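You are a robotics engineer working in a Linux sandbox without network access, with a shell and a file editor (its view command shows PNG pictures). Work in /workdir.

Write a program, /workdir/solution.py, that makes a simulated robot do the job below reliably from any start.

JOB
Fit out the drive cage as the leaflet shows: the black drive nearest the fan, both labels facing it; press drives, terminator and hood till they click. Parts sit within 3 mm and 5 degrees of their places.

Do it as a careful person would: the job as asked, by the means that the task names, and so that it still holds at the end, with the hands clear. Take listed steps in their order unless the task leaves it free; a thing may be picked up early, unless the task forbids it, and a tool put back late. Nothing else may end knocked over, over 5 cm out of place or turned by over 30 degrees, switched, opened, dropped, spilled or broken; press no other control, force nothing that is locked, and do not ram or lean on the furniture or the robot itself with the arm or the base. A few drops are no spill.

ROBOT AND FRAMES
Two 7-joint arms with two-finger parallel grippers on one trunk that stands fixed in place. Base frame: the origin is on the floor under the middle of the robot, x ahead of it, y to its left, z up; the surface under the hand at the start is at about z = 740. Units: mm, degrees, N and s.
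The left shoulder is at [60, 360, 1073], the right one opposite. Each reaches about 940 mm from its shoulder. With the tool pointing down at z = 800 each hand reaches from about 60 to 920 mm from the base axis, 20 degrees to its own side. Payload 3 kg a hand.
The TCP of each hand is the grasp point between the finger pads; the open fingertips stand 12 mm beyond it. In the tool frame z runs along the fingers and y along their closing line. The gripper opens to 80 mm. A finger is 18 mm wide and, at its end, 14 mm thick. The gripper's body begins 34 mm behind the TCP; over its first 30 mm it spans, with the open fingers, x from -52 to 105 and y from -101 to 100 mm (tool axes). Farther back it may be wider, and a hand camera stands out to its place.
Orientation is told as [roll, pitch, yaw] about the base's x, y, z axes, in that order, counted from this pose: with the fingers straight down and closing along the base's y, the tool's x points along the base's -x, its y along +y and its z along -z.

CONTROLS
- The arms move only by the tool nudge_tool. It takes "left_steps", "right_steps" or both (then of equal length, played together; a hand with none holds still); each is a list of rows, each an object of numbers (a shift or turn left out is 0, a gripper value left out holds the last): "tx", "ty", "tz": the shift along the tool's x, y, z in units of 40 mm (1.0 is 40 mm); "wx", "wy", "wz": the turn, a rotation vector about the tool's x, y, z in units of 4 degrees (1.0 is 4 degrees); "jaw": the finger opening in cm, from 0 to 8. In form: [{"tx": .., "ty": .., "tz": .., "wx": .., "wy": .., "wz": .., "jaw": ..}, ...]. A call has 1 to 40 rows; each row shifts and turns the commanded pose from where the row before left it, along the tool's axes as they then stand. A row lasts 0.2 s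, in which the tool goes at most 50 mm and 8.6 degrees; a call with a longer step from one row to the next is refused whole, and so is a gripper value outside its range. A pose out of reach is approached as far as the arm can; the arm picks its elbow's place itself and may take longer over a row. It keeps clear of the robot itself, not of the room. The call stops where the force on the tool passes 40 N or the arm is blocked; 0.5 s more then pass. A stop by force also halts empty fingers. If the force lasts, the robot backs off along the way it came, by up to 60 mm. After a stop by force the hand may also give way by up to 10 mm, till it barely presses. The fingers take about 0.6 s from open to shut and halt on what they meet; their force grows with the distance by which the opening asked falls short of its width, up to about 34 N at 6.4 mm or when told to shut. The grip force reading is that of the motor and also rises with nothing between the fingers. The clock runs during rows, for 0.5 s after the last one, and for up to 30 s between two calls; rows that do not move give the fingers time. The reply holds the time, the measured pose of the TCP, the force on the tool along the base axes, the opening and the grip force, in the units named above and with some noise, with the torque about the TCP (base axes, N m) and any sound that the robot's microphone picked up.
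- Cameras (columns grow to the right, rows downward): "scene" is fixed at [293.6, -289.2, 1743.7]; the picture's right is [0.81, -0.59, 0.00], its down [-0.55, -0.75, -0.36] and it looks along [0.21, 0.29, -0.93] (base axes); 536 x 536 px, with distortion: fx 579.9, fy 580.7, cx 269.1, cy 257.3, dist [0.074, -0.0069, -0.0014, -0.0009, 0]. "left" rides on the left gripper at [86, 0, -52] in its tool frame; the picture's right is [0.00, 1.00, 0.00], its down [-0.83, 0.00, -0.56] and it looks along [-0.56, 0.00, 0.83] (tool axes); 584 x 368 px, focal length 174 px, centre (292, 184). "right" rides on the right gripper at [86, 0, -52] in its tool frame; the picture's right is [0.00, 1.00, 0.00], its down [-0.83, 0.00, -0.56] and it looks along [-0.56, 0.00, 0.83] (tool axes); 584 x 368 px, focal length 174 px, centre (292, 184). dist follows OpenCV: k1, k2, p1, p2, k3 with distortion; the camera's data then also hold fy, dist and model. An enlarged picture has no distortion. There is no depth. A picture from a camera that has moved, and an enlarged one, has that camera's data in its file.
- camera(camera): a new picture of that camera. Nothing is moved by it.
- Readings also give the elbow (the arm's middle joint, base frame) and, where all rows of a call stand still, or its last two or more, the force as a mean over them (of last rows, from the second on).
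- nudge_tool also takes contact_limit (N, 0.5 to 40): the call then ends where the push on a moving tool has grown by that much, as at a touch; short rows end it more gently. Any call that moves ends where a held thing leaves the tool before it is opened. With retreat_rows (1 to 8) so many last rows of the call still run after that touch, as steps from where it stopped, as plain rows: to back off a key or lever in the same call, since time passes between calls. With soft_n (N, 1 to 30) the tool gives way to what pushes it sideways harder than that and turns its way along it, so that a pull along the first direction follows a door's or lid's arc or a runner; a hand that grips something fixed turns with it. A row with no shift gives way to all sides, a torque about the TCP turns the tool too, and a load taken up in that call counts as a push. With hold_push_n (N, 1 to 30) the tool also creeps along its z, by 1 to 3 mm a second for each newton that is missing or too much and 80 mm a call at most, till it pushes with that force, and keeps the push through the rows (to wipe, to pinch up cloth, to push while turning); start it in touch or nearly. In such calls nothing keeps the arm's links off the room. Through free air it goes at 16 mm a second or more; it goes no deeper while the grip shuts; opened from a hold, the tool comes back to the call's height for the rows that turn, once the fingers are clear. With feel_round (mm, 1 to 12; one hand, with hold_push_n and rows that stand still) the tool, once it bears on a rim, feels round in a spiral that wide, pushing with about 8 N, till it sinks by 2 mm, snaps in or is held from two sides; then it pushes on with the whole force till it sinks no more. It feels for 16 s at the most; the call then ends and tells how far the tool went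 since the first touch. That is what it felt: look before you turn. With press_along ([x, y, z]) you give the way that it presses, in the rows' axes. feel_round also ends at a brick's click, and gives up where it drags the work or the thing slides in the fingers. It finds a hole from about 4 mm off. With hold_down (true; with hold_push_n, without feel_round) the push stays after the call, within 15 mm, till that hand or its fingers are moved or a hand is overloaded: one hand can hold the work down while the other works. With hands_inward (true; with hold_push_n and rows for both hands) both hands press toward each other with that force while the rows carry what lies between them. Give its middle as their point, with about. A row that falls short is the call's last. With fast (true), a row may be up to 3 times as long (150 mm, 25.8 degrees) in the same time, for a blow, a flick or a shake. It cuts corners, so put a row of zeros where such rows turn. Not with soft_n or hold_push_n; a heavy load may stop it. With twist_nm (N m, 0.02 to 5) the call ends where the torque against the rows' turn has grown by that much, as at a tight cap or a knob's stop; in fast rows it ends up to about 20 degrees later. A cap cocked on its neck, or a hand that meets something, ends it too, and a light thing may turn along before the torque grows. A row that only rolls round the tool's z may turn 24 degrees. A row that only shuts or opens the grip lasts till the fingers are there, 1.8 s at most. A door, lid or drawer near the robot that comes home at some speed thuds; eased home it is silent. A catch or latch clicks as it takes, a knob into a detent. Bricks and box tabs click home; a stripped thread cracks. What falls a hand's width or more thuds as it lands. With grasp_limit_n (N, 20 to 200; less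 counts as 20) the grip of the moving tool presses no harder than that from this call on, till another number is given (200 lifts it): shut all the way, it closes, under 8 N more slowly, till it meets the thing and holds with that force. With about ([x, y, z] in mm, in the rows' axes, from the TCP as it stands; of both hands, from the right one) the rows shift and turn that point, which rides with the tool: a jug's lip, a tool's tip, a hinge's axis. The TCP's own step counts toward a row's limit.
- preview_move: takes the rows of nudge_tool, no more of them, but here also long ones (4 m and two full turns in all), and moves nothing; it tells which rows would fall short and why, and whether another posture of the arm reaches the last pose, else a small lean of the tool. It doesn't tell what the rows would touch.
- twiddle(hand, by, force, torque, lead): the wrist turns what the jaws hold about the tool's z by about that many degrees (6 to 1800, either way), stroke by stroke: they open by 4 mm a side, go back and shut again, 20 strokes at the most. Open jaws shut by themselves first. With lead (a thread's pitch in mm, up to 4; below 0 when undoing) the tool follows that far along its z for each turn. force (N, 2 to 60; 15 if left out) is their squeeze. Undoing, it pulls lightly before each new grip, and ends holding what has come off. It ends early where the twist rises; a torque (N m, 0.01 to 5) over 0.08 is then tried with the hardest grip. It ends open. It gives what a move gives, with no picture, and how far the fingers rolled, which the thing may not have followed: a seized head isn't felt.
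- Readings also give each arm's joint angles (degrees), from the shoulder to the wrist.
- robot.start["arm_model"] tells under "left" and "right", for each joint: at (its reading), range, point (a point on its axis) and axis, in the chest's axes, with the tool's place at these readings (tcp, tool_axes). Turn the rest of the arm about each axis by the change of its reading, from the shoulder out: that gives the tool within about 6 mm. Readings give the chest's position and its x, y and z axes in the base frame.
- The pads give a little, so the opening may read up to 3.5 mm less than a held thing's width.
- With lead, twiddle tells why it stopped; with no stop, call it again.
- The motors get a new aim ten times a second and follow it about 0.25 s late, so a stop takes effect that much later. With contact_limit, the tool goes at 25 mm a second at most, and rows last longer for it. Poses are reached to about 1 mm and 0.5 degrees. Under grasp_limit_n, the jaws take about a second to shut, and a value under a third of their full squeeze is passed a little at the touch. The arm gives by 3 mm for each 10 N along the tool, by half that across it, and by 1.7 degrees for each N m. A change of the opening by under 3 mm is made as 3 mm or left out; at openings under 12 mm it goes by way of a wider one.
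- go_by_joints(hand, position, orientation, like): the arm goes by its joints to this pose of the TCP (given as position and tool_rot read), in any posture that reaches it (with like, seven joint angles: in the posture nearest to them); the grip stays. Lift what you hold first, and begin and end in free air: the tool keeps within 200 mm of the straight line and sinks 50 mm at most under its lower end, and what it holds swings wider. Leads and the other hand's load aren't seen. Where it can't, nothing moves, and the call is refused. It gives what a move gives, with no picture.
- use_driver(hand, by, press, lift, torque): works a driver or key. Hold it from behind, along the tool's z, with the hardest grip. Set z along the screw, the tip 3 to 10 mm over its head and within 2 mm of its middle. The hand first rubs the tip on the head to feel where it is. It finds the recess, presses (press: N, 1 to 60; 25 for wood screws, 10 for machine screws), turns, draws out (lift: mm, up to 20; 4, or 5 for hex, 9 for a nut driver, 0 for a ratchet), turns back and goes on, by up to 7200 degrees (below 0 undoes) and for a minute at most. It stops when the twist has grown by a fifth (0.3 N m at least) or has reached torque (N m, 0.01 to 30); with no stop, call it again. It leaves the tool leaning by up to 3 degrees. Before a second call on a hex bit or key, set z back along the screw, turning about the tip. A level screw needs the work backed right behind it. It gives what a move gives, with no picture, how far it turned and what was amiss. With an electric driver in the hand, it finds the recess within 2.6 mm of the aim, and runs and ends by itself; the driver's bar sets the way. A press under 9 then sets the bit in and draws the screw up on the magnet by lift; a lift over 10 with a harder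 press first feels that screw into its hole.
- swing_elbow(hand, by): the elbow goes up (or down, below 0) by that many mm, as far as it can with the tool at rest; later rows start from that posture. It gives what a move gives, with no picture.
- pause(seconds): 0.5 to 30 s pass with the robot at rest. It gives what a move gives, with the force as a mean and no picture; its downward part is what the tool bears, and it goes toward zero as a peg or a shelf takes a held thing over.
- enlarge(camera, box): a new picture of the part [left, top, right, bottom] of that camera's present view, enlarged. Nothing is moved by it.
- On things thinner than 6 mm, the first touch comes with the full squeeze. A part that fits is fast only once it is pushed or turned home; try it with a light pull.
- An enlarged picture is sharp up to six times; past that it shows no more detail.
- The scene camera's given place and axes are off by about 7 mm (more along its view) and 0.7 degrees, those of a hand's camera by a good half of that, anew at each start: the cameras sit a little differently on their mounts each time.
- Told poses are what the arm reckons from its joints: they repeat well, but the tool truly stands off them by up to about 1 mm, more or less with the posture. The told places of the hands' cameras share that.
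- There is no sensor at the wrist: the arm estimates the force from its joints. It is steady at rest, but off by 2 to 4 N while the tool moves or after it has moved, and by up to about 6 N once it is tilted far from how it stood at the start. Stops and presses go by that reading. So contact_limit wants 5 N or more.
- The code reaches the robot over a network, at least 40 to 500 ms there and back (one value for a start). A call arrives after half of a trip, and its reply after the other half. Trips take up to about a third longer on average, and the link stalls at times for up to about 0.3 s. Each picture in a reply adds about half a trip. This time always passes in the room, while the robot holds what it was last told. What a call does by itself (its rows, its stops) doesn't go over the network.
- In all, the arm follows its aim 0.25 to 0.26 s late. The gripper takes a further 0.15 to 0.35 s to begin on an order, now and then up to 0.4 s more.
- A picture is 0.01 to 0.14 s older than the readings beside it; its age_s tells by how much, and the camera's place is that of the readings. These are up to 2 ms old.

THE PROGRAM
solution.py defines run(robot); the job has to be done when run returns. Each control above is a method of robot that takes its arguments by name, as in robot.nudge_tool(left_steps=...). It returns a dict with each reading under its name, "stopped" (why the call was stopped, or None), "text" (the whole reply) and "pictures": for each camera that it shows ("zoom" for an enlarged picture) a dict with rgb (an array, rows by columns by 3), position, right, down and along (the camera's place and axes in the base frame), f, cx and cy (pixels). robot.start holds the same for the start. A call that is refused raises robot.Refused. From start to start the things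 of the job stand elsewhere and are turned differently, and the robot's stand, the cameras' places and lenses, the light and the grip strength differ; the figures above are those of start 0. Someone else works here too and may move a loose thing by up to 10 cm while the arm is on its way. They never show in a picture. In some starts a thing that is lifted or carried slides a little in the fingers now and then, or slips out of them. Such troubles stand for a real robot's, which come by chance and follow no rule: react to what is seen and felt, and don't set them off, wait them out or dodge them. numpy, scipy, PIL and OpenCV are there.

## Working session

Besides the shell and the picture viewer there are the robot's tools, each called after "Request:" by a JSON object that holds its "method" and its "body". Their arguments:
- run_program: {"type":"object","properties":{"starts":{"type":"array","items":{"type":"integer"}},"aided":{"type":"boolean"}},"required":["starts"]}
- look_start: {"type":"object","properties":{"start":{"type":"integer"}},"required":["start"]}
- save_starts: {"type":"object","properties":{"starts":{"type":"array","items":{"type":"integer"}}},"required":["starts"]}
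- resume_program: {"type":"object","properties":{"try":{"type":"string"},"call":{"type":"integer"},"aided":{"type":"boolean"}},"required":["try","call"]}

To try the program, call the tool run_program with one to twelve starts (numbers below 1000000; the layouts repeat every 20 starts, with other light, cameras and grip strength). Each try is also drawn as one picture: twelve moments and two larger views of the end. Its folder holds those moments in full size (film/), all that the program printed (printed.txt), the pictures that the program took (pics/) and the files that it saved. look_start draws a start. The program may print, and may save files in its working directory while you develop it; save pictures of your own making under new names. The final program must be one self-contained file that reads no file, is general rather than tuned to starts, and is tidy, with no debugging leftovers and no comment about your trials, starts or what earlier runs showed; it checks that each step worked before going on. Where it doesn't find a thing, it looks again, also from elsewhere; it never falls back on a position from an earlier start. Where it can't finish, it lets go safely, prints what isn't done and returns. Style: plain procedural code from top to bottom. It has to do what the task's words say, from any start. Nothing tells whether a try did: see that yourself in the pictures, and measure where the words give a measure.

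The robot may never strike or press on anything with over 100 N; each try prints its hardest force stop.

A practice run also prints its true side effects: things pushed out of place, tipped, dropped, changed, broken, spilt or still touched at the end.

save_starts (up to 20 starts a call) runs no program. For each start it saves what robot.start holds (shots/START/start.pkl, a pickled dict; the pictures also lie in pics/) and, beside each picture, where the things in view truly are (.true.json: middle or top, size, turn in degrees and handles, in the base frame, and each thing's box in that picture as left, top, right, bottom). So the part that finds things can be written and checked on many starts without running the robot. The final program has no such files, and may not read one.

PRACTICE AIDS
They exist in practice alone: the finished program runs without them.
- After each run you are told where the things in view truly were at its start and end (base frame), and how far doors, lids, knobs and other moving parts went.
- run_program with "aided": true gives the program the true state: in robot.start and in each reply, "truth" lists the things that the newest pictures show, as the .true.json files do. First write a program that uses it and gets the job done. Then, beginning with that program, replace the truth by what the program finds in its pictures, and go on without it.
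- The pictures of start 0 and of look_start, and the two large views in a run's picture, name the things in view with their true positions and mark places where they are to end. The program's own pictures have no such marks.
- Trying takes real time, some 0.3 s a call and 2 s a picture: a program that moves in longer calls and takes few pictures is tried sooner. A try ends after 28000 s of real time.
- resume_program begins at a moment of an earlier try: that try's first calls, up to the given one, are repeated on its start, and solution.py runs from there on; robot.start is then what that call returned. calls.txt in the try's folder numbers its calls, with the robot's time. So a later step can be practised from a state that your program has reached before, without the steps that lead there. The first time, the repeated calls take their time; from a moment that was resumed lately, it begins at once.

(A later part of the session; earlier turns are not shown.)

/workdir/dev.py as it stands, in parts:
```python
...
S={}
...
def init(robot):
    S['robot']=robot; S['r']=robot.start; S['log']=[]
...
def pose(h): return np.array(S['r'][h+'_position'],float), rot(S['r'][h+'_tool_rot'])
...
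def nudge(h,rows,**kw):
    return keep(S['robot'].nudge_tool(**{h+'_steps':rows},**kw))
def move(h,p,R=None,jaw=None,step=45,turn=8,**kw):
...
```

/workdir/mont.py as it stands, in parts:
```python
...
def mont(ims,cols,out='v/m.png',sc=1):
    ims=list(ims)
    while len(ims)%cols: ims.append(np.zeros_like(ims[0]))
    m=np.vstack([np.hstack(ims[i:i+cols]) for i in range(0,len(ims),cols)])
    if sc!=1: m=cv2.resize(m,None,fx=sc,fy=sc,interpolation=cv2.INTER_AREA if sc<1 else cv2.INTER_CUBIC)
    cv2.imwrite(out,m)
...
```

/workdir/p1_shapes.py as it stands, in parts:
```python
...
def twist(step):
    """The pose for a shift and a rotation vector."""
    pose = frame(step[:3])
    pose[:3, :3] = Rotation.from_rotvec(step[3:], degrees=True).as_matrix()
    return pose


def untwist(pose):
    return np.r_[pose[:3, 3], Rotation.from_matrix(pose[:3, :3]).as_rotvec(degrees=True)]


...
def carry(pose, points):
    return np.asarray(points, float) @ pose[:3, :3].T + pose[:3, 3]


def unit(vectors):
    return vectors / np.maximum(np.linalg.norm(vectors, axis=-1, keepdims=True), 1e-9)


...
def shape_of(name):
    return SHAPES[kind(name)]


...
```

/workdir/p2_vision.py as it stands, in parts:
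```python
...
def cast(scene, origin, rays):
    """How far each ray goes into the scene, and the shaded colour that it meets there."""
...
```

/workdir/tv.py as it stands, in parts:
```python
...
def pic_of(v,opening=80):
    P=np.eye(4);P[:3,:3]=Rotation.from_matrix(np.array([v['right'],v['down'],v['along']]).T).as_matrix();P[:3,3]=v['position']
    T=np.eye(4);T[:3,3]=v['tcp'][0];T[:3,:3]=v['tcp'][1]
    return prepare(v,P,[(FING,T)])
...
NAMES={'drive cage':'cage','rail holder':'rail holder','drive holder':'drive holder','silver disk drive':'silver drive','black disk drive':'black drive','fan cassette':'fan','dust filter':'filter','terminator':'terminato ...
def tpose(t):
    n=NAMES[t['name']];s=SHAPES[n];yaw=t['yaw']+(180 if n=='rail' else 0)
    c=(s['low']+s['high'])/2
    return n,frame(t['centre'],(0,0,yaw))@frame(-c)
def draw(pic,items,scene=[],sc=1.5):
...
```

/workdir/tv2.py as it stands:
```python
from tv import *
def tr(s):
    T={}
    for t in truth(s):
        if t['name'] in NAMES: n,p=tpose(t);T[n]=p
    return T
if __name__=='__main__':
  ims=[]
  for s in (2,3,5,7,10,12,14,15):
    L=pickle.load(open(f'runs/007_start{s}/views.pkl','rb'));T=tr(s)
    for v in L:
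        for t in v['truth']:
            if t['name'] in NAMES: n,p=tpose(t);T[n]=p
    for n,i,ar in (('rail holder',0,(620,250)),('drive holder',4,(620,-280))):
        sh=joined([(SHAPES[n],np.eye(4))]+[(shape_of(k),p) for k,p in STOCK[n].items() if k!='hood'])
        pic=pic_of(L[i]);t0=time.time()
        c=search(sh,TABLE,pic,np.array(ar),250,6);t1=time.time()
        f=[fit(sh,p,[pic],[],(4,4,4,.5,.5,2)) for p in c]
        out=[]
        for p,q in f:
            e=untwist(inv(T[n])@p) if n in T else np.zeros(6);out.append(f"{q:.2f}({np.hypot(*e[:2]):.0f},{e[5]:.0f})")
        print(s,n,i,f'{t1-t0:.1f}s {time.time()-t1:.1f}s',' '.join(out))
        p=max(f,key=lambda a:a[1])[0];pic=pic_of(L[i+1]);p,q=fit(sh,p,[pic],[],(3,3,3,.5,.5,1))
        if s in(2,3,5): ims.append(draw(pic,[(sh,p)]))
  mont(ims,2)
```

View /workdir/v/m.png

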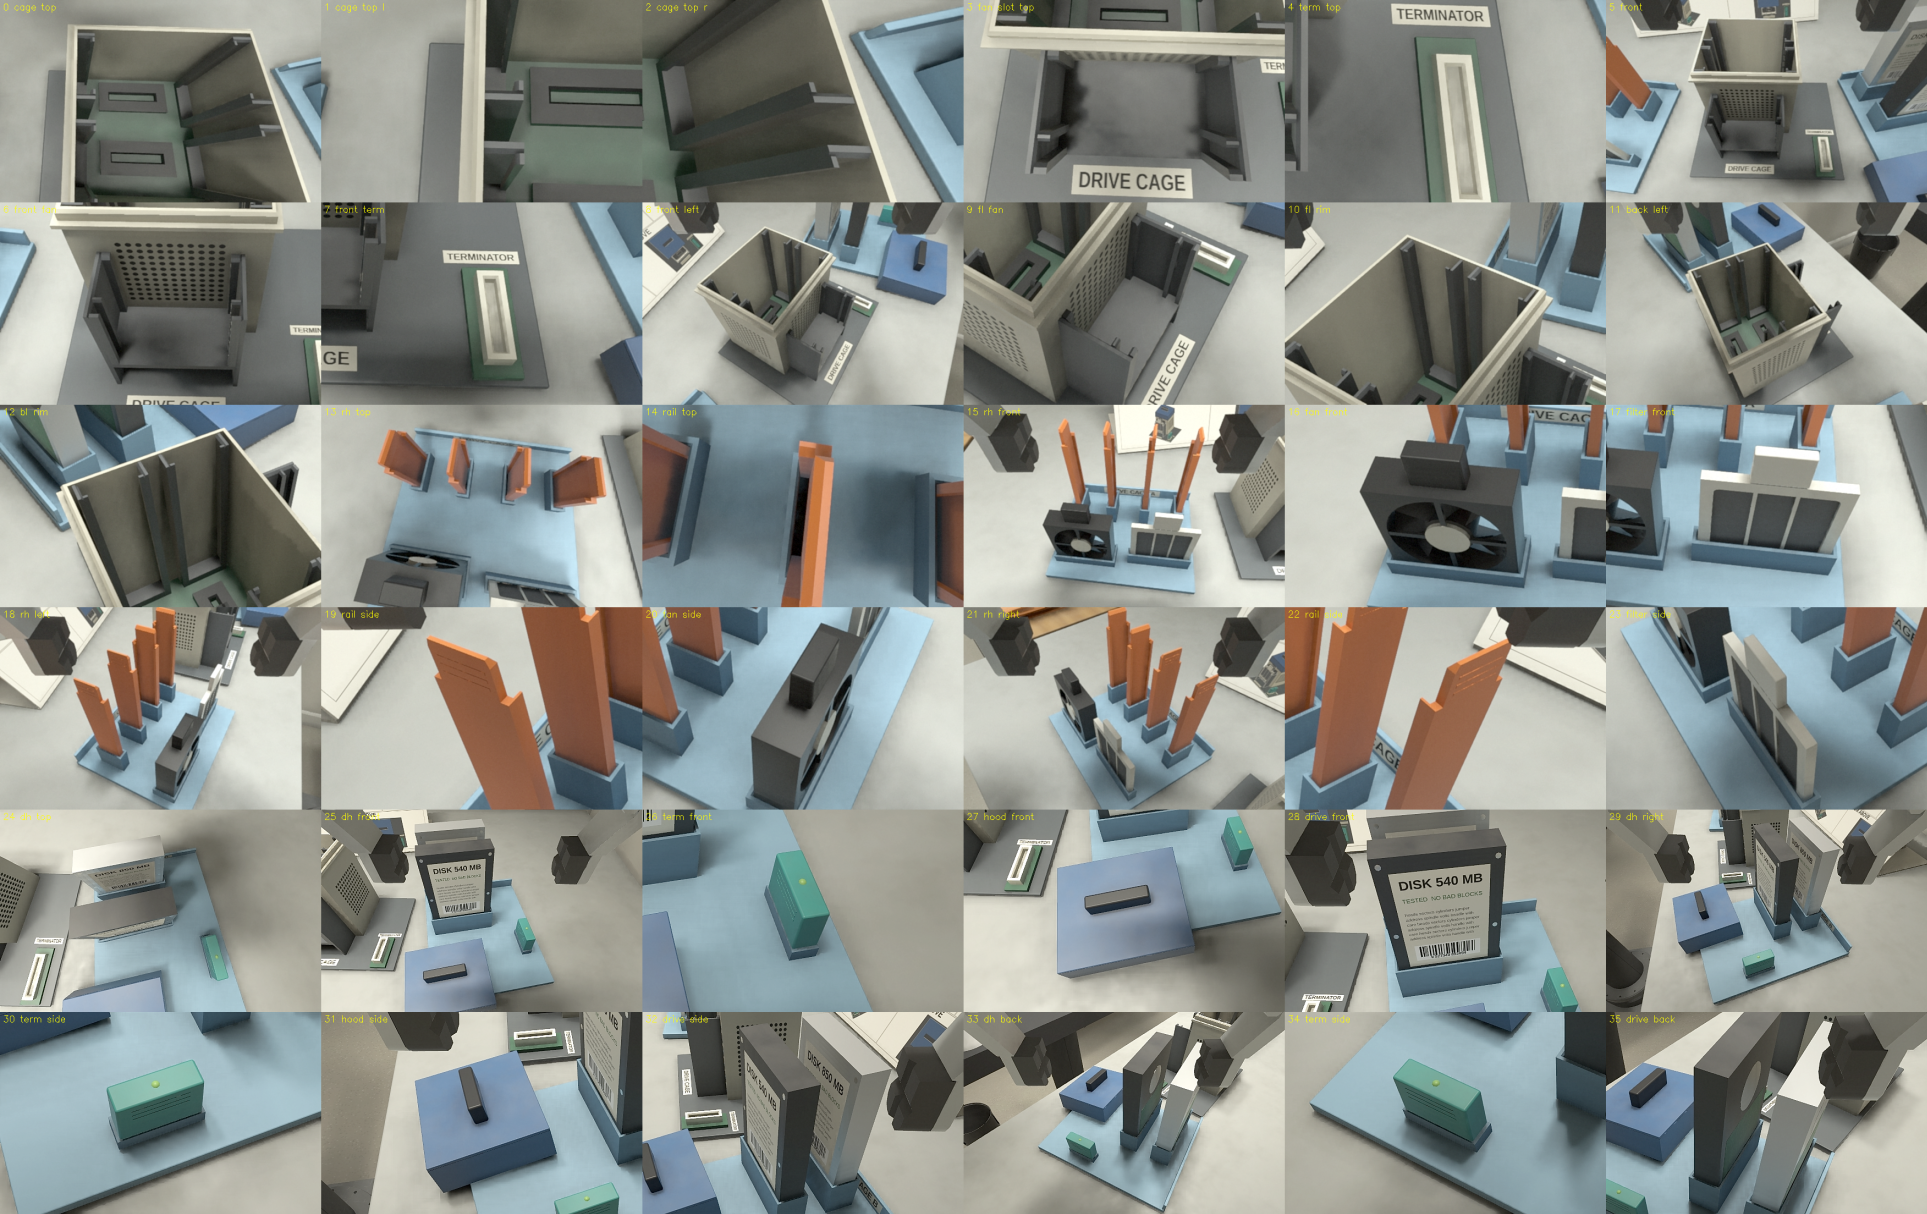

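```bash
cd /workdir && cat > tv3.py <<'EOF'
from tv2 import *
L=pickle.load(open('runs/004_start1/views.pkl','rb'));T=tr(1)
for v in L:
    for t in v['truth'] or []:
        if t['name'] in NAMES and t['name']!='guide rail': n,p=tpose(t);T[n]=p
W={k:T[k] for k in('cage','rail holder','drive holder','hood')}
for h in STOCK:
    for k,p in STOCK[h].items():
        if k!='hood': W[k]=T[h]@p
rng=np.random.default_rng(1)
ims=[];cols={}
for i,n in ((0,'cage'),(3,'cage'),(4,'cage'),(5,'cage'),(10,'cage'),(13,'rail 2'),(14,'rail 2'),(15,'rail 2'),(19,'rail 1'),(16,'fan'),(20,'fan'),(17,'filter'),(23,'filter'),(26,'terminator'),(30,'terminator'),(27,'hood'),(31,'hood'),(28,'black drive'),(32,'silver drive'),(35,'silver drive'),(24,'black drive')):
    pic=pic_of(L[i]);scene=[(shape_of(k),p) for k,p in W.items() if k!=n];sh=shape_of(n)
    R=[];t0=time.time()
    for k in range(6):
        g=W[n]@twist(rng.normal(size=6)*[1.5,1.5,1,.2,.2,.7]*(k>0))
        p,q=fit(sh,g,[pic],scene,(4,4,3,1,1,2));R.append((q,*carry(inv(W[n]),carry(p,(sh['low']+sh['high'])/2))-(sh['low']+sh['high'])/2,*untwist(inv(W[n])@p)[3:]))
        if k==0: ims.append(draw(pic,[(sh,p)],scene,1));p0=p
    R=np.array(R);print(i,n,f'{(time.time()-t0)/6:.2f}s',np.round(np.median(R,0),2),np.round(R.std(0),2))
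    # colours
    yy,xx=np.mgrid[4:368:6,4:584:6];px=np.c_[xx.ravel(),yy.ravel()]
    rays=unit(np.c_[(px-pic['centre'])/pic['f'],np.ones(len(px))])@pic['pose'][:3,:3].T
    d,c=cast(scene+[(sh,p0)]+pic['screen'],pic['pose'][:3,3],rays)
    for a,b in zip(c,pic['rgb'][px[:,1],px[:,0]]):
        if np.isfinite(a[0]): cols.setdefault(tuple(np.round(a).astype(int).tolist()),[]).append(b)
for k,v in sorted(cols.items()):
    if len(v)>150: print(k,len(v),np.median(v,0))
mont(ims,3)
EOF
python3 tv3.py
```

```text
0 cage 0.21s [ 0.68  1.03 -4.6   6.74 -0.09 -0.03 -0.5 ] [0. 0. 0. 0. 0. 0. 0.]
3 cage 0.15s [ 0.8   1.26 -4.57  6.46 -0.11 -0.03 -0.55] [0. 0. 0. 0. 0. 0. 0.]
4 cage 0.08s [ 0.73  1.05 -3.86  7.36 -0.07  0.13 -0.56] [0.   0.   0.   0.01 0.   0.   0.  ]
5 cage 0.17s [ 0.69  2.11 -3.82  5.69 -0.01 -0.14 -0.66] [0. 0. 0. 0. 0. 0. 0.]
10 cage 0.15s [ 0.79 -1.43 -4.44  6.36 -0.16 -0.12 -0.57] [0. 0. 0. 0. 0. 0. 0.]
13 rail 2 0.05s [ 0.61  1.1  -3.87  3.01 -0.13  0.09  1.38] [0.02 0.38 0.52 1.24 0.66 0.46 0.32]
14 rail 2 0.03s [ 0.65  0.68 -3.79 -0.17 -0.05 -0.36 -1.01] [0.05 1.81 0.54 0.9  0.05 0.19 3.84]
15 rail 2 0.04s [ 0.7   4.25 -7.78  7.61 -0.72 -0.04  1.91] [0.   0.06 0.32 0.18 0.02 0.02 0.07]
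19 rail 1 0.04s [ 0.83 -0.95 -4.07  5.55 -0.67  0.21 -1.04] [0.   0.01 0.02 0.01 0.02 0.02 0.01]
16 fan 0.04s [ 0.82  2.55 -3.11  5.09 -0.09  0.02 -0.39] [0.   0.01 0.02 0.   0.02 0.01 0.01]
20 fan 0.05s [ 0.76 -0.65 -3.93  4.9   0.09 -0.14 -0.55] [0. 0. 0. 0. 0. 0. 0.]
17 filter 0.05s [ 0.74  2.87 -4.51  6.    0.22 -0.1  -0.6 ] [0.02 0.   0.07 0.11 0.23 0.03 0.06]
23 filter 0.05s [ 0.7   3.56 -1.22  5.71  0.14  0.31 -0.26] [0.   0.01 0.   0.01 0.   0.   0.  ]
26 terminator 0.04s [ 0.88 -1.99  6.59 -2.17  0.27  0.93  0.01] [0.   0.01 0.01 0.01 0.   0.   0.  ]
30 terminator 0.04s [ 0.86 -5.71 -0.02 -2.2  -0.76 -2.19  0.26] [0.   0.04 0.01 0.08 0.03 0.01 0.01]
27 hood 0.05s [ 0.82 -1.88  5.26 -0.87  4.16 -2.23  0.18] [0.02 0.3  0.12 0.3  0.08 1.23 0.28]
31 hood 0.05s [ 0.89 -5.42 -0.89  1.03  4.2  -3.5  -0.17] [0.   0.01 0.   0.01 0.   0.   0.  ]
28 black drive 0.05s [ 0.95 -2.    4.13 -0.49  0.29  0.61  0.54] [0.   0.   0.01 0.   0.   0.   0.  ]
32 silver drive 0.04s [ 0.9  -5.78 -1.22 -1.   -0.55  0.43  0.4 ] [0.   0.03 0.02 0.02 0.   0.   0.01]
35 silver drive 0.04s [ 0.9  -2.89 -3.95 -0.99 -0.65 -0.22  0.58] [0.   0.36 0.04 0.42 0.06 0.36 0.09]
24 black drive 0.04s [ 0.82 -2.5   4.49 -0.87  0.22  0.52  0.43] [0.   0.02 0.   0.01 0.   0.02 0.  ]
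(30, 30, 31) 9894 [36. 37. 35.]
(39, 93, 84) 218 [31. 57. 53.]
(40, 95, 86) 231 [28. 55. 50.]
(48, 63, 99) 614 [27. 41. 55.]
(50, 50, 52) 3035 [61. 61. 58.]
(50, 66, 103) 315 [25. 39. 52.]
(51, 51, 54) 2997 [29. 30. 27.]
(55, 100, 70) 1807 [70. 80. 69.]
(63, 87, 108) 5661 [46. 66. 77.]
(65, 155, 140) 677 [ 80. 141. 123.]
(69, 69, 73) 281 [51. 52. 51.]
(80, 105, 165) 3491 [ 93. 119. 148.]
(85, 85, 90) 9783 [86. 88. 84.]
(105, 105, 105) 708 [81. 79. 71.]
(105, 145, 180) 26975 [111. 140. 152.]
(119, 119, 122) 305 [87. 89. 81.]
(120, 117, 102) 5749 [72. 71. 59.]
(120, 120, 123) 907 [88. 92. 88.]
(121, 121, 124) 193 [69. 75. 71.]
(129, 66, 33) 4621 [99. 55. 36.]
(130, 66, 33) 340 [77. 44. 35.]
(130, 67, 33) 252 [119.   62.   37.5]
(141, 139, 132) 2725 [60. 72. 76.]
(149, 148, 144) 772 [133. 132. 116.]
(150, 149, 144) 1000 [104. 106.  98.]
(151, 150, 145) 249 [89. 87. 74.]
(164, 160, 139) 209 [183. 179. 154.]
(174, 89, 44) 201 [123.  73.  41.]
(200, 195, 170) 1033 [190. 186. 163.]
(200, 200, 205) 592 [182. 178. 165.]
(215, 110, 55) 201 [179.  87.  37.]
(235, 232, 220) 1493 [189. 187. 167.]
```

View /workdir/v/m.png

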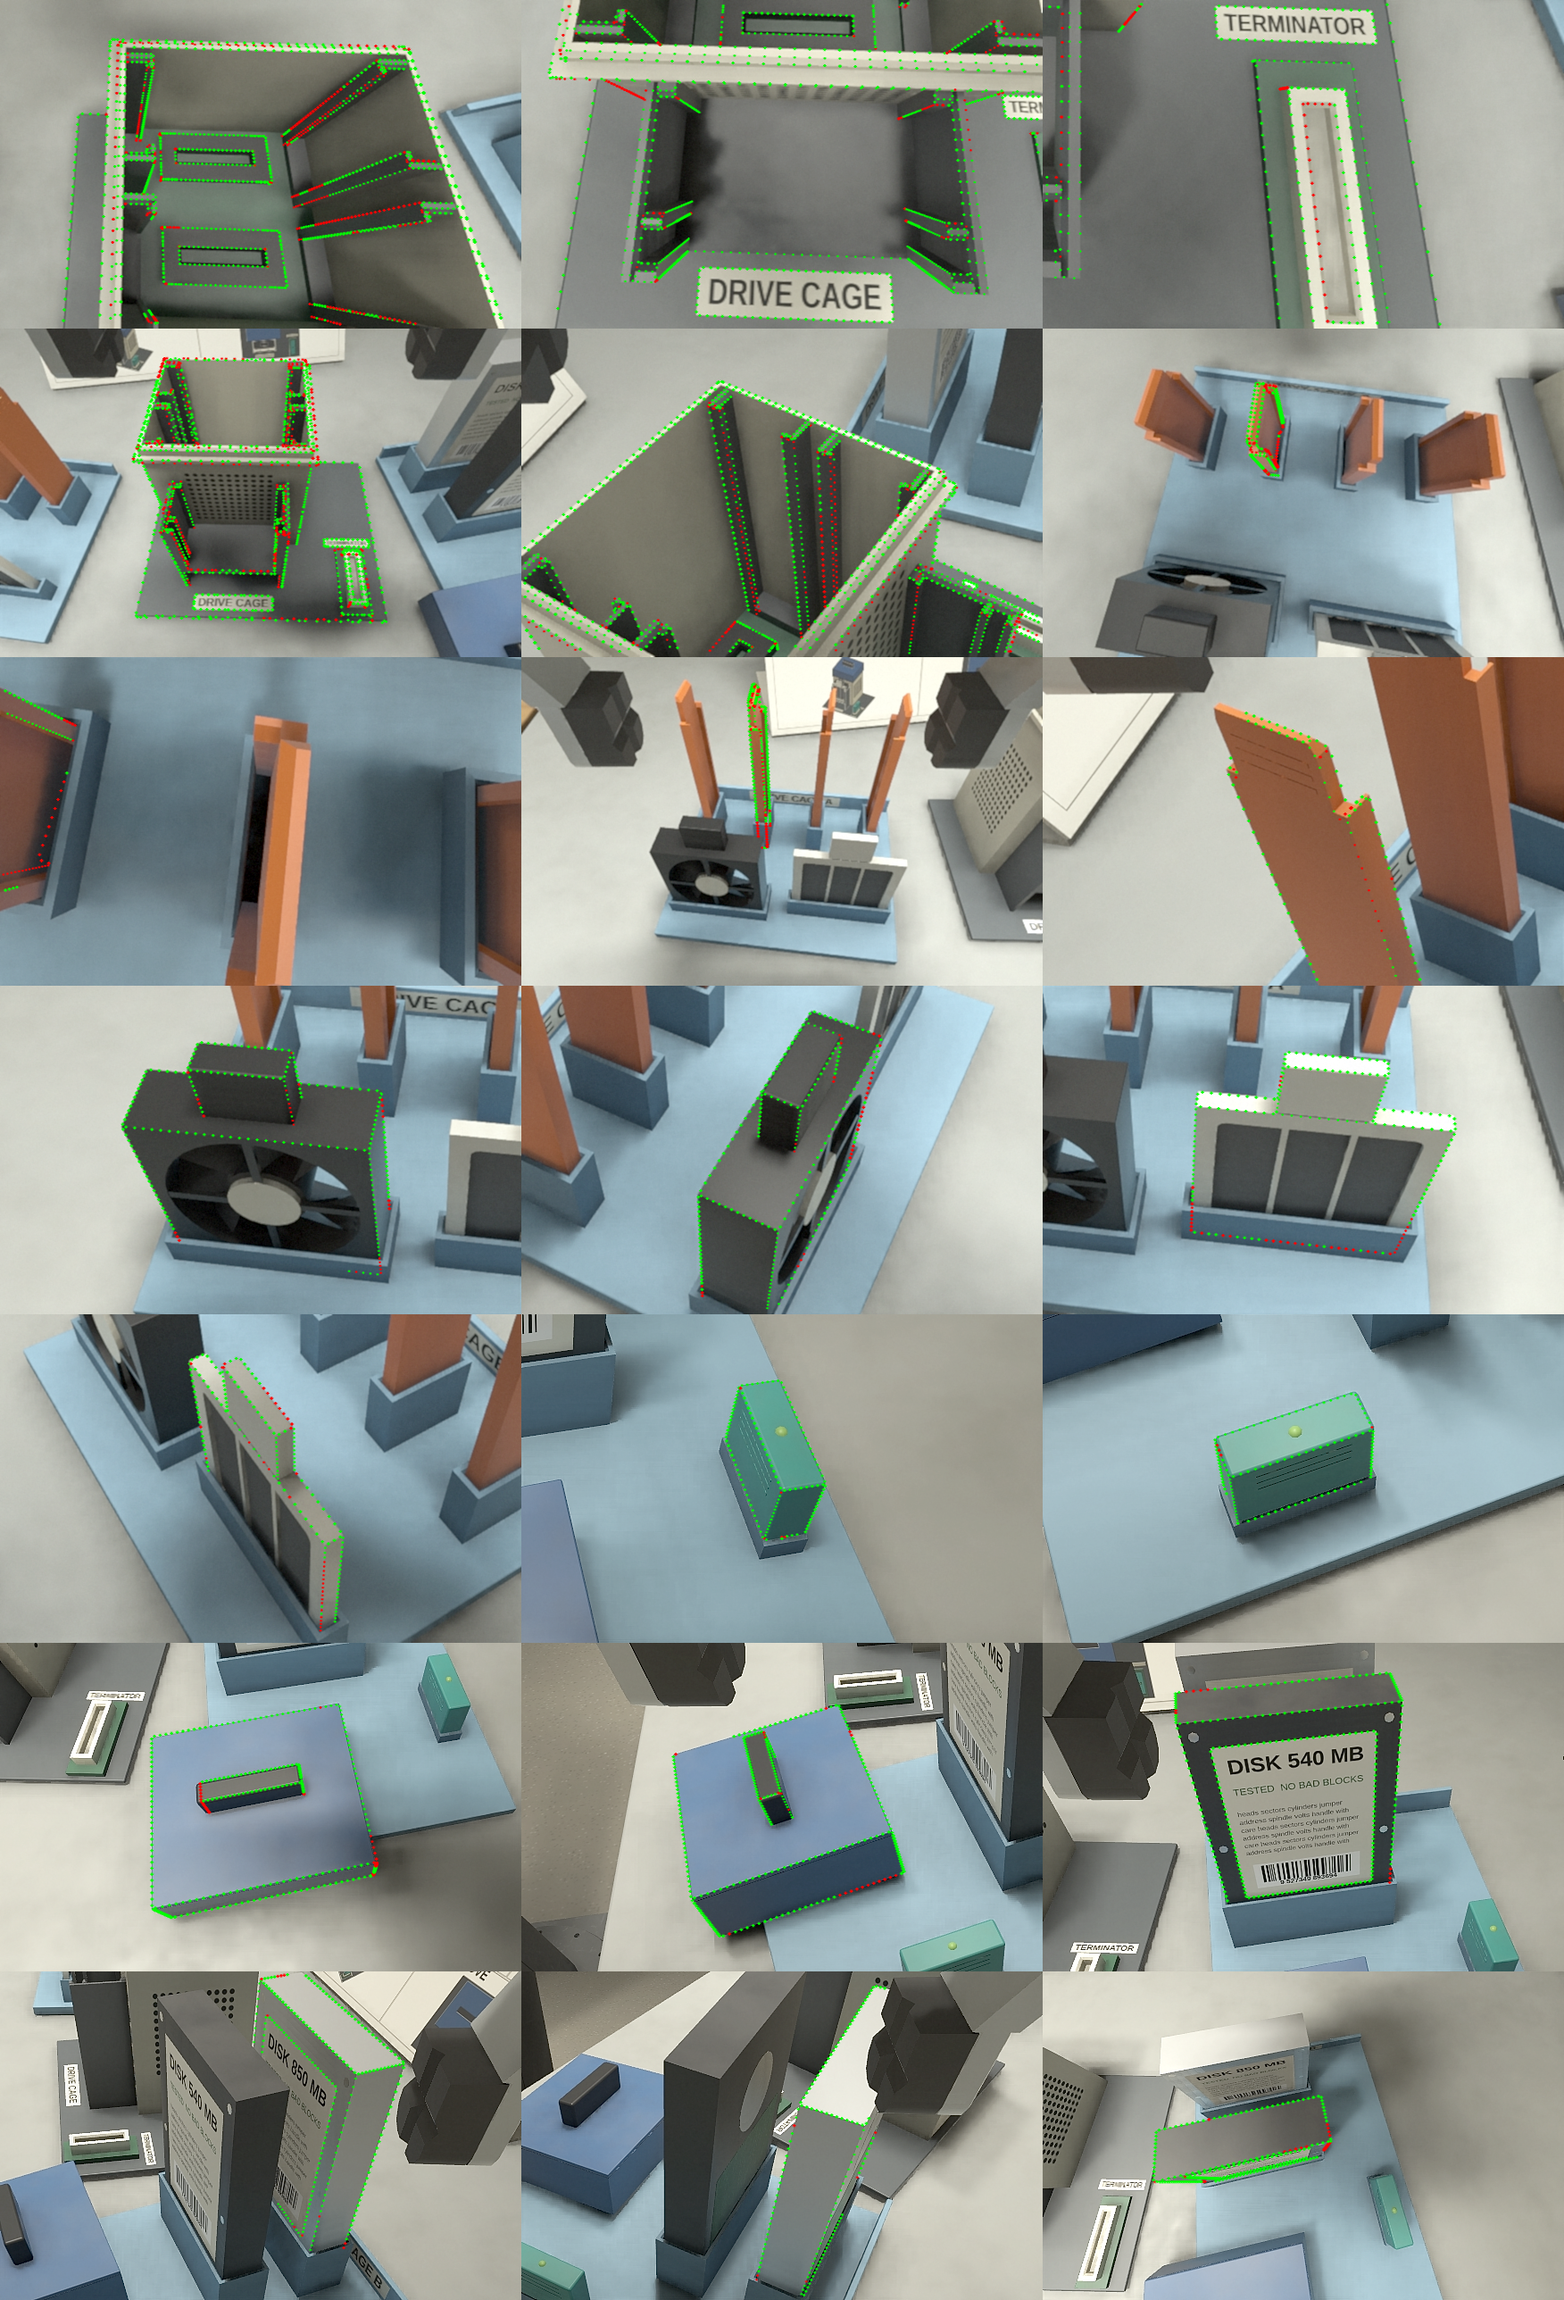

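```bash
cd /workdir && cat > solution.py <<'EOF'
import sys; sys.path.insert(0,'/workdir')
from dev import *
def run(robot):
    init(robot);h='left'
    p=pose(h)[0];move(h,[p[0],p[1],1150]);move('right',[380,-500,1150]);move(h,[600,100,1050])
    nudge(h,[{'tx':0.}]);b=pose(h)[0];cmd=np.zeros(3);out=[]
    for i in range(14):
        nudge(h,[{'ty':0.2/40}]);cmd[1]+=.2;out.append((round(cmd[1],2),round(pose(h)[0][1]-b[1],2)))
    print('small',out);out=[]
    for i in range(10):
        nudge(h,[{'ty':-2/40,'tx':2/40,'tz':2/40},{'tx':0.},{'ty':2.17/40,'tx':-2.17/40,'tz':-2.17/40}]);cmd+=.17;out.append((round(cmd[0],2),*np.round(pose(h)[0]-b-cmd,2).tolist()))
    print('back and forth',out);out=[];c=0
    for i in range(10):
        r=nudge(h,[{'wx':-1/4,'wy':-1/4},{'tx':0.},{'wx':1.08/4,'wy':1.08/4}]);c+=.08;out.append((round(c,2),*r[h+'_tool_rot']))
    print('rot',out)
    print(S['r']['text'])
    print(robot.preview_move(left_steps=[{'tx':-3.},{'tx':-6.},{'tx':6.}]))
    print({k:v for k,v in robot.start['arm_model']['left'].items()})
EOF
```

```text
(no output)
```

Request:
{"method": "run_program", "body": {"starts": [0], "aided": true}}

```text
start 0: the program ran to its end; ended at 55 s after 39 calls; force stops 0; side effects: none; picture: runs/008_start0/film.png
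truly, at the start (base frame, mm): drive cage middle [627.0, -92.0, 812.0], turned 69.0 degrees; guide rail middle [594.0, 268.0, 823.0], turned 91.0 degrees; guide rail middle [595.0, 216.0, 823.0], turned 91.0 degrees; guide rail middle [596.0, 164.0, 823.0], turned -89.0 degrees; guide rail middle [597.0, 112.0, 823.0], turned -89.0 degrees; fan cassette middle [507.0, 240.0, 801.0], turned -89.0 degrees; dust filter middle [509.0, 136.0, 801.0], turned -89.0 degrees; silver disk drive middle [657.0, -335.0, 828.0], turned -93.0 degrees; black disk drive middle [598.0, -331.0, 828.0], turned -93.0 degrees; terminator middle [528.0, -429.0, 771.0], turned -93.0 degrees; cage hood middle [508.0, -326.0, 777.0], turned -93.0 degrees; rail holder middle [558.0, 189.0, 762.0], turned -89.0 degrees; drive holder middle [572.0, -360.0, 765.0], turned -93.0 degrees; drive cage leaflet middle [898.0, 25.0, 873.0], turned -92.0 degrees
truly, at the end (base frame, mm): drive cage middle [627.0, -92.0, 812.0], turned 69.0 degrees; guide rail middle [594.0, 268.0, 823.0], turned 91.0 degrees; guide rail middle [595.0, 216.0, 823.0], turned 91.0 degrees; guide rail middle [596.0, 164.0, 823.0], turned -89.0 degrees; guide rail middle [597.0, 112.0, 823.0], turned -89.0 degrees; fan cassette middle [507.0, 240.0, 801.0], turned -89.0 degrees; dust filter middle [509.0, 136.0, 801.0], turned -89.0 degrees; silver disk drive middle [657.0, -335.0, 828.0], turned -93.0 degrees; black disk drive middle [598.0, -331.0, 828.0], turned -93.0 degrees; terminator middle [528.0, -429.0, 771.0], turned -93.0 degrees; cage hood middle [508.0, -326.0, 777.0], turned -93.0 degrees; rail holder middle [558.0, 189.0, 762.0], turned -89.0 degrees; drive cage leaflet middle [898.0, 25.0, 873.0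], turned -92.0 degrees
145.0], 'yaw': 69.0, 'tilt': 0, 'foot_top_z': [740.0, 885.0]}, {'name': 'guide rail', 'centre': [594.0, 268.0, 823.0], 'size': [8.0, 33.0, 146.0], 'yaw': 91.0, 'tilt': 0, 'foot_top_z': [750.0, 896.0]}, {'name': 'guide rail', 'centre': [595.0, 216.0, 823.0], 'size': [8.0, 33.0, 146.0], 'yaw': 91.0, 'tilt': 0, 'foot_top_z': [750.0, 896.0]}, {'name': 'guide rail', 'centre': [596.0, 164.0, 823.0], 'size': [8.0, 33.0, 146.0], 'yaw': -89.0, 'tilt': 0, 'foot_top_z': [750.0, 896.0]}, {'name': 'guide rail', 'centre': [597.0, 112.0, 823.0], 'size': [8.0, 33.0, 146.0], 'yaw': -89.0, 'tilt': 0, 'foot_top_z': [750.0, 896.0]}, {'name': 'fan cassette', 'centre': [507.0, 240.0, 801.0], 'size': [80.0, 25.0, 102.0], 'yaw': -89.0, 'tilt': 0, 'foot_top_z': [750.0, 852.0]}, {'name': 'dust filter', 'centre': [509.0, 136.0, 801.0], 'size': [80.0, 6.0, 102.0], 'yaw': -89.0, 'tilt': 0, 'foot_top_z': [750.0, 852.0]}, {'name': 'silver disk drive', 'centre': [657.0, -335.0, 828.0], 'size': [102.0, 26.0, 154.0], 'yaw': -93.0, 'tilt': 0, 'foot_top_z': [751.0, 905.0]}, {'name': 'black disk drive', 'centre': [598.0, -331.0, 828.0], 'size': [102.0, 26.0, 154.0], 'yaw': -93.0, 'tilt': 0, 'foot_top_z': [751.0, 905.0]}, {'name': 'terminator', 'centre': [528.0, -429.0, 771.0], 'size': [16.0, 48.0, 39.0], 'yaw': -93.0, 'tilt': 0, 'foot_top_z': [752.0, 791.0]}, {'name': 'cage hood', 'centre': [508.0, -326.0, 777.0], 'size': [124.0, 107.0, 54.0], 'yaw': -93.0, 'tilt': 0, 'foot_top_z': [750.0, 804.0]}, {'name': 'rail holder', 'centre': [558.0, 189.0, 762.0], 'size': [210.0, 180.0, 44.0], 'yaw': -89.0, 'tilt': 0, 'foot_top_z': [740.0, 784.0]}, {'name': 'drive cage leaflet', 'centre': [898.0, 25.0, 873.0], 'size': [420.0, 193.0, 265.0], 'yaw': -92.0, 'tilt': 0, 'foot_top_z': [740.0, 1005.0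]}], 'pictures': {}}
{'at': [17.83, 7.61, 4.59, 108.53, -0.68, 63.9, 22.66], 'range': [[-164.0, 164.0], [-99.0, 99.0], [-164.0, 164.0], [6.0, 174.0], [-164.0, 164.0], [-33.0, 179.0], [-209.0, 119.0]], 'point': [[60.0, 360.0, 0.0], [60.0, 360.0, 0.0], [99.8, 347.2, 313.2], [175.4, 316.0, 302.3], [527.4, 169.9, 207.4], [527.4, 169.9, 207.4], [608.6, 136.0, 100.4]], 'axis': [[0.0, 0.0, -1.0], [0.3061, 0.952, 0.0], [-0.126, 0.0405, -0.9912], [0.3807, 0.9247, -0.0106], [-0.8286, 0.3461, 0.4401], [0.3855, 0.9227, 0.0001], [0.0001, -0.0002, 1.0]], 'slides': [False, False, False, False, False, False, False], 'tcp': [608.6, 136.0, 0.4], 'tool_axes': [[-1.0, 0.0003, 0.0001], [0.0003, 1.0, 0.0002], [-0.0001, 0.0002, -1.0]]}
```

```bash
cd /workdir && cut -c1-900 runs/008_start0/printed.txt | grep -v "^{'at'" | head -40 | sed 's/np.float64//g'
```

```text
small [((0.2), (0.1)), ((0.4), (1.2)), ((0.6), (1.1)), ((0.8), (1.0)), ((1.0), (1.1)), ((1.2), (1.1)), ((1.4), (1.5)), ((1.6), (1.5)), ((1.8), (2.4)), ((2.0), (2.3)), ((2.2), (2.3)), ((2.4), (2.3)), ((2.6), (2.3)), ((2.8), (2.3))]
back and forth [((0.17), 0.23, 0.33, 0.33), ((0.34), 0.56, 0.76, 0.36), ((0.51), 0.49, 0.89, 0.29), ((0.68), 0.02, 0.42, 0.52), ((0.85), -0.05, 0.35, 0.65), ((1.02), 0.08, 0.18, 0.78), ((1.19), 0.01, 0.31, 0.81), ((1.36), 0.24, 0.94, 0.44), ((1.53), 0.37, 1.07, 0.47), ((1.7), 1.0, 0.4, 0.4)]
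rot [(0.08, -0.1, 0.0, 0.0), (0.16, -0.2, 0.1, 0.0), (0.24, -0.3, 0.2, 0.0), (0.32, -0.4, 0.3, -0.1), (0.4, -0.4, 0.3, 0.0), (0.48, -0.5, 0.5, 0.0), (0.56, -0.5, 0.4, -0.1), (0.64, -0.6, 0.5, -0.1), (0.72, -0.6, 0.5, 0.0), (0.8, -0.9, 0.7, -0.1)]
time: 54.5
left_position: [601.5, 104.8, 1052.9]
left_tool_rot: [-0.9, 0.7, -0.1]
left_force: [1.0, 0.5, -0.5]
left_moment: [0.04, 0.1, -0.07]
left_width: 80.1
left_gripper_force: 0.0
left_joint angles: [18.9, 9.8, 6.4, 108.7, 0.0, 61.8, 25.1]
left_elbow: [184.0, 307.9, 1369.9]
right_position: [379.5, -499.8, 1149.5]
right_tool_rot: [0.0, 0.0, 0.0]
right_force: [-0.3, 1.0, -1.5]
right_moment: [-0.03, -0.09, 0.05]
right_width: 80.1
right_gripper_force: 0.2
right_joint angles: [-7.6, -39.5, -12.8, 142.6, -8.3, 76.3, -15.5]
right_elbow: [-80.1, -360.0, 1367.8]
left joints allow a turn about the tool's z of: [240.0, -90.0]
chest position: [0.1, 0.1, 1073.0]
chest axes: [[1.0, 0.0, 0.0], [0.0, 1.0, 0.0], [0.0, 0.0, 1.0]]
{'stopped': None, 'text': 'left hand would fall short: row 2, 3 (row 2: the arm is stretched; short by 163.0 mm and 0.0 degrees; another posture of the arm reaches the last pose)', 'left hand would fall short': 'row 2, 3 (row 2: the arm is stretched; short by 163.0 mm and 0.0 degrees; another posture of the arm reaches the last pose)', 'truth': [{'name': 'drive cage', 'centre': [627.0, -92.0, 812.0], 'size': [220.0, 178.0, 145.0], 'yaw': 69.0, 'tilt': 0, 'foot_top_z': [740.0, 885.0]}, {'name': 'guide rail', 'centre': [594.0, 268.0, 823.0], 'size': [8.0, 33.0, 146.0], 'yaw': 91.0, 'tilt': 0, 'foot_top_z': [750.0, 896.0]}, {'name': 'guide rail', 'centre': [595.0, 216.0, 823.0], 'size': [8.0, 33.0, 146.0], 'yaw': 91.0, 'tilt': 0, 'foot_top_z': [750.0, 896.0]}, {'name': 'guide rail', 'centre': [596.0, 164.0, 823.0], 'size':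 [8.0, 33.0, 146.0], 'yaw': -89.0, 'tilt': 0, 'foot_top_z': [750.0, 8
```

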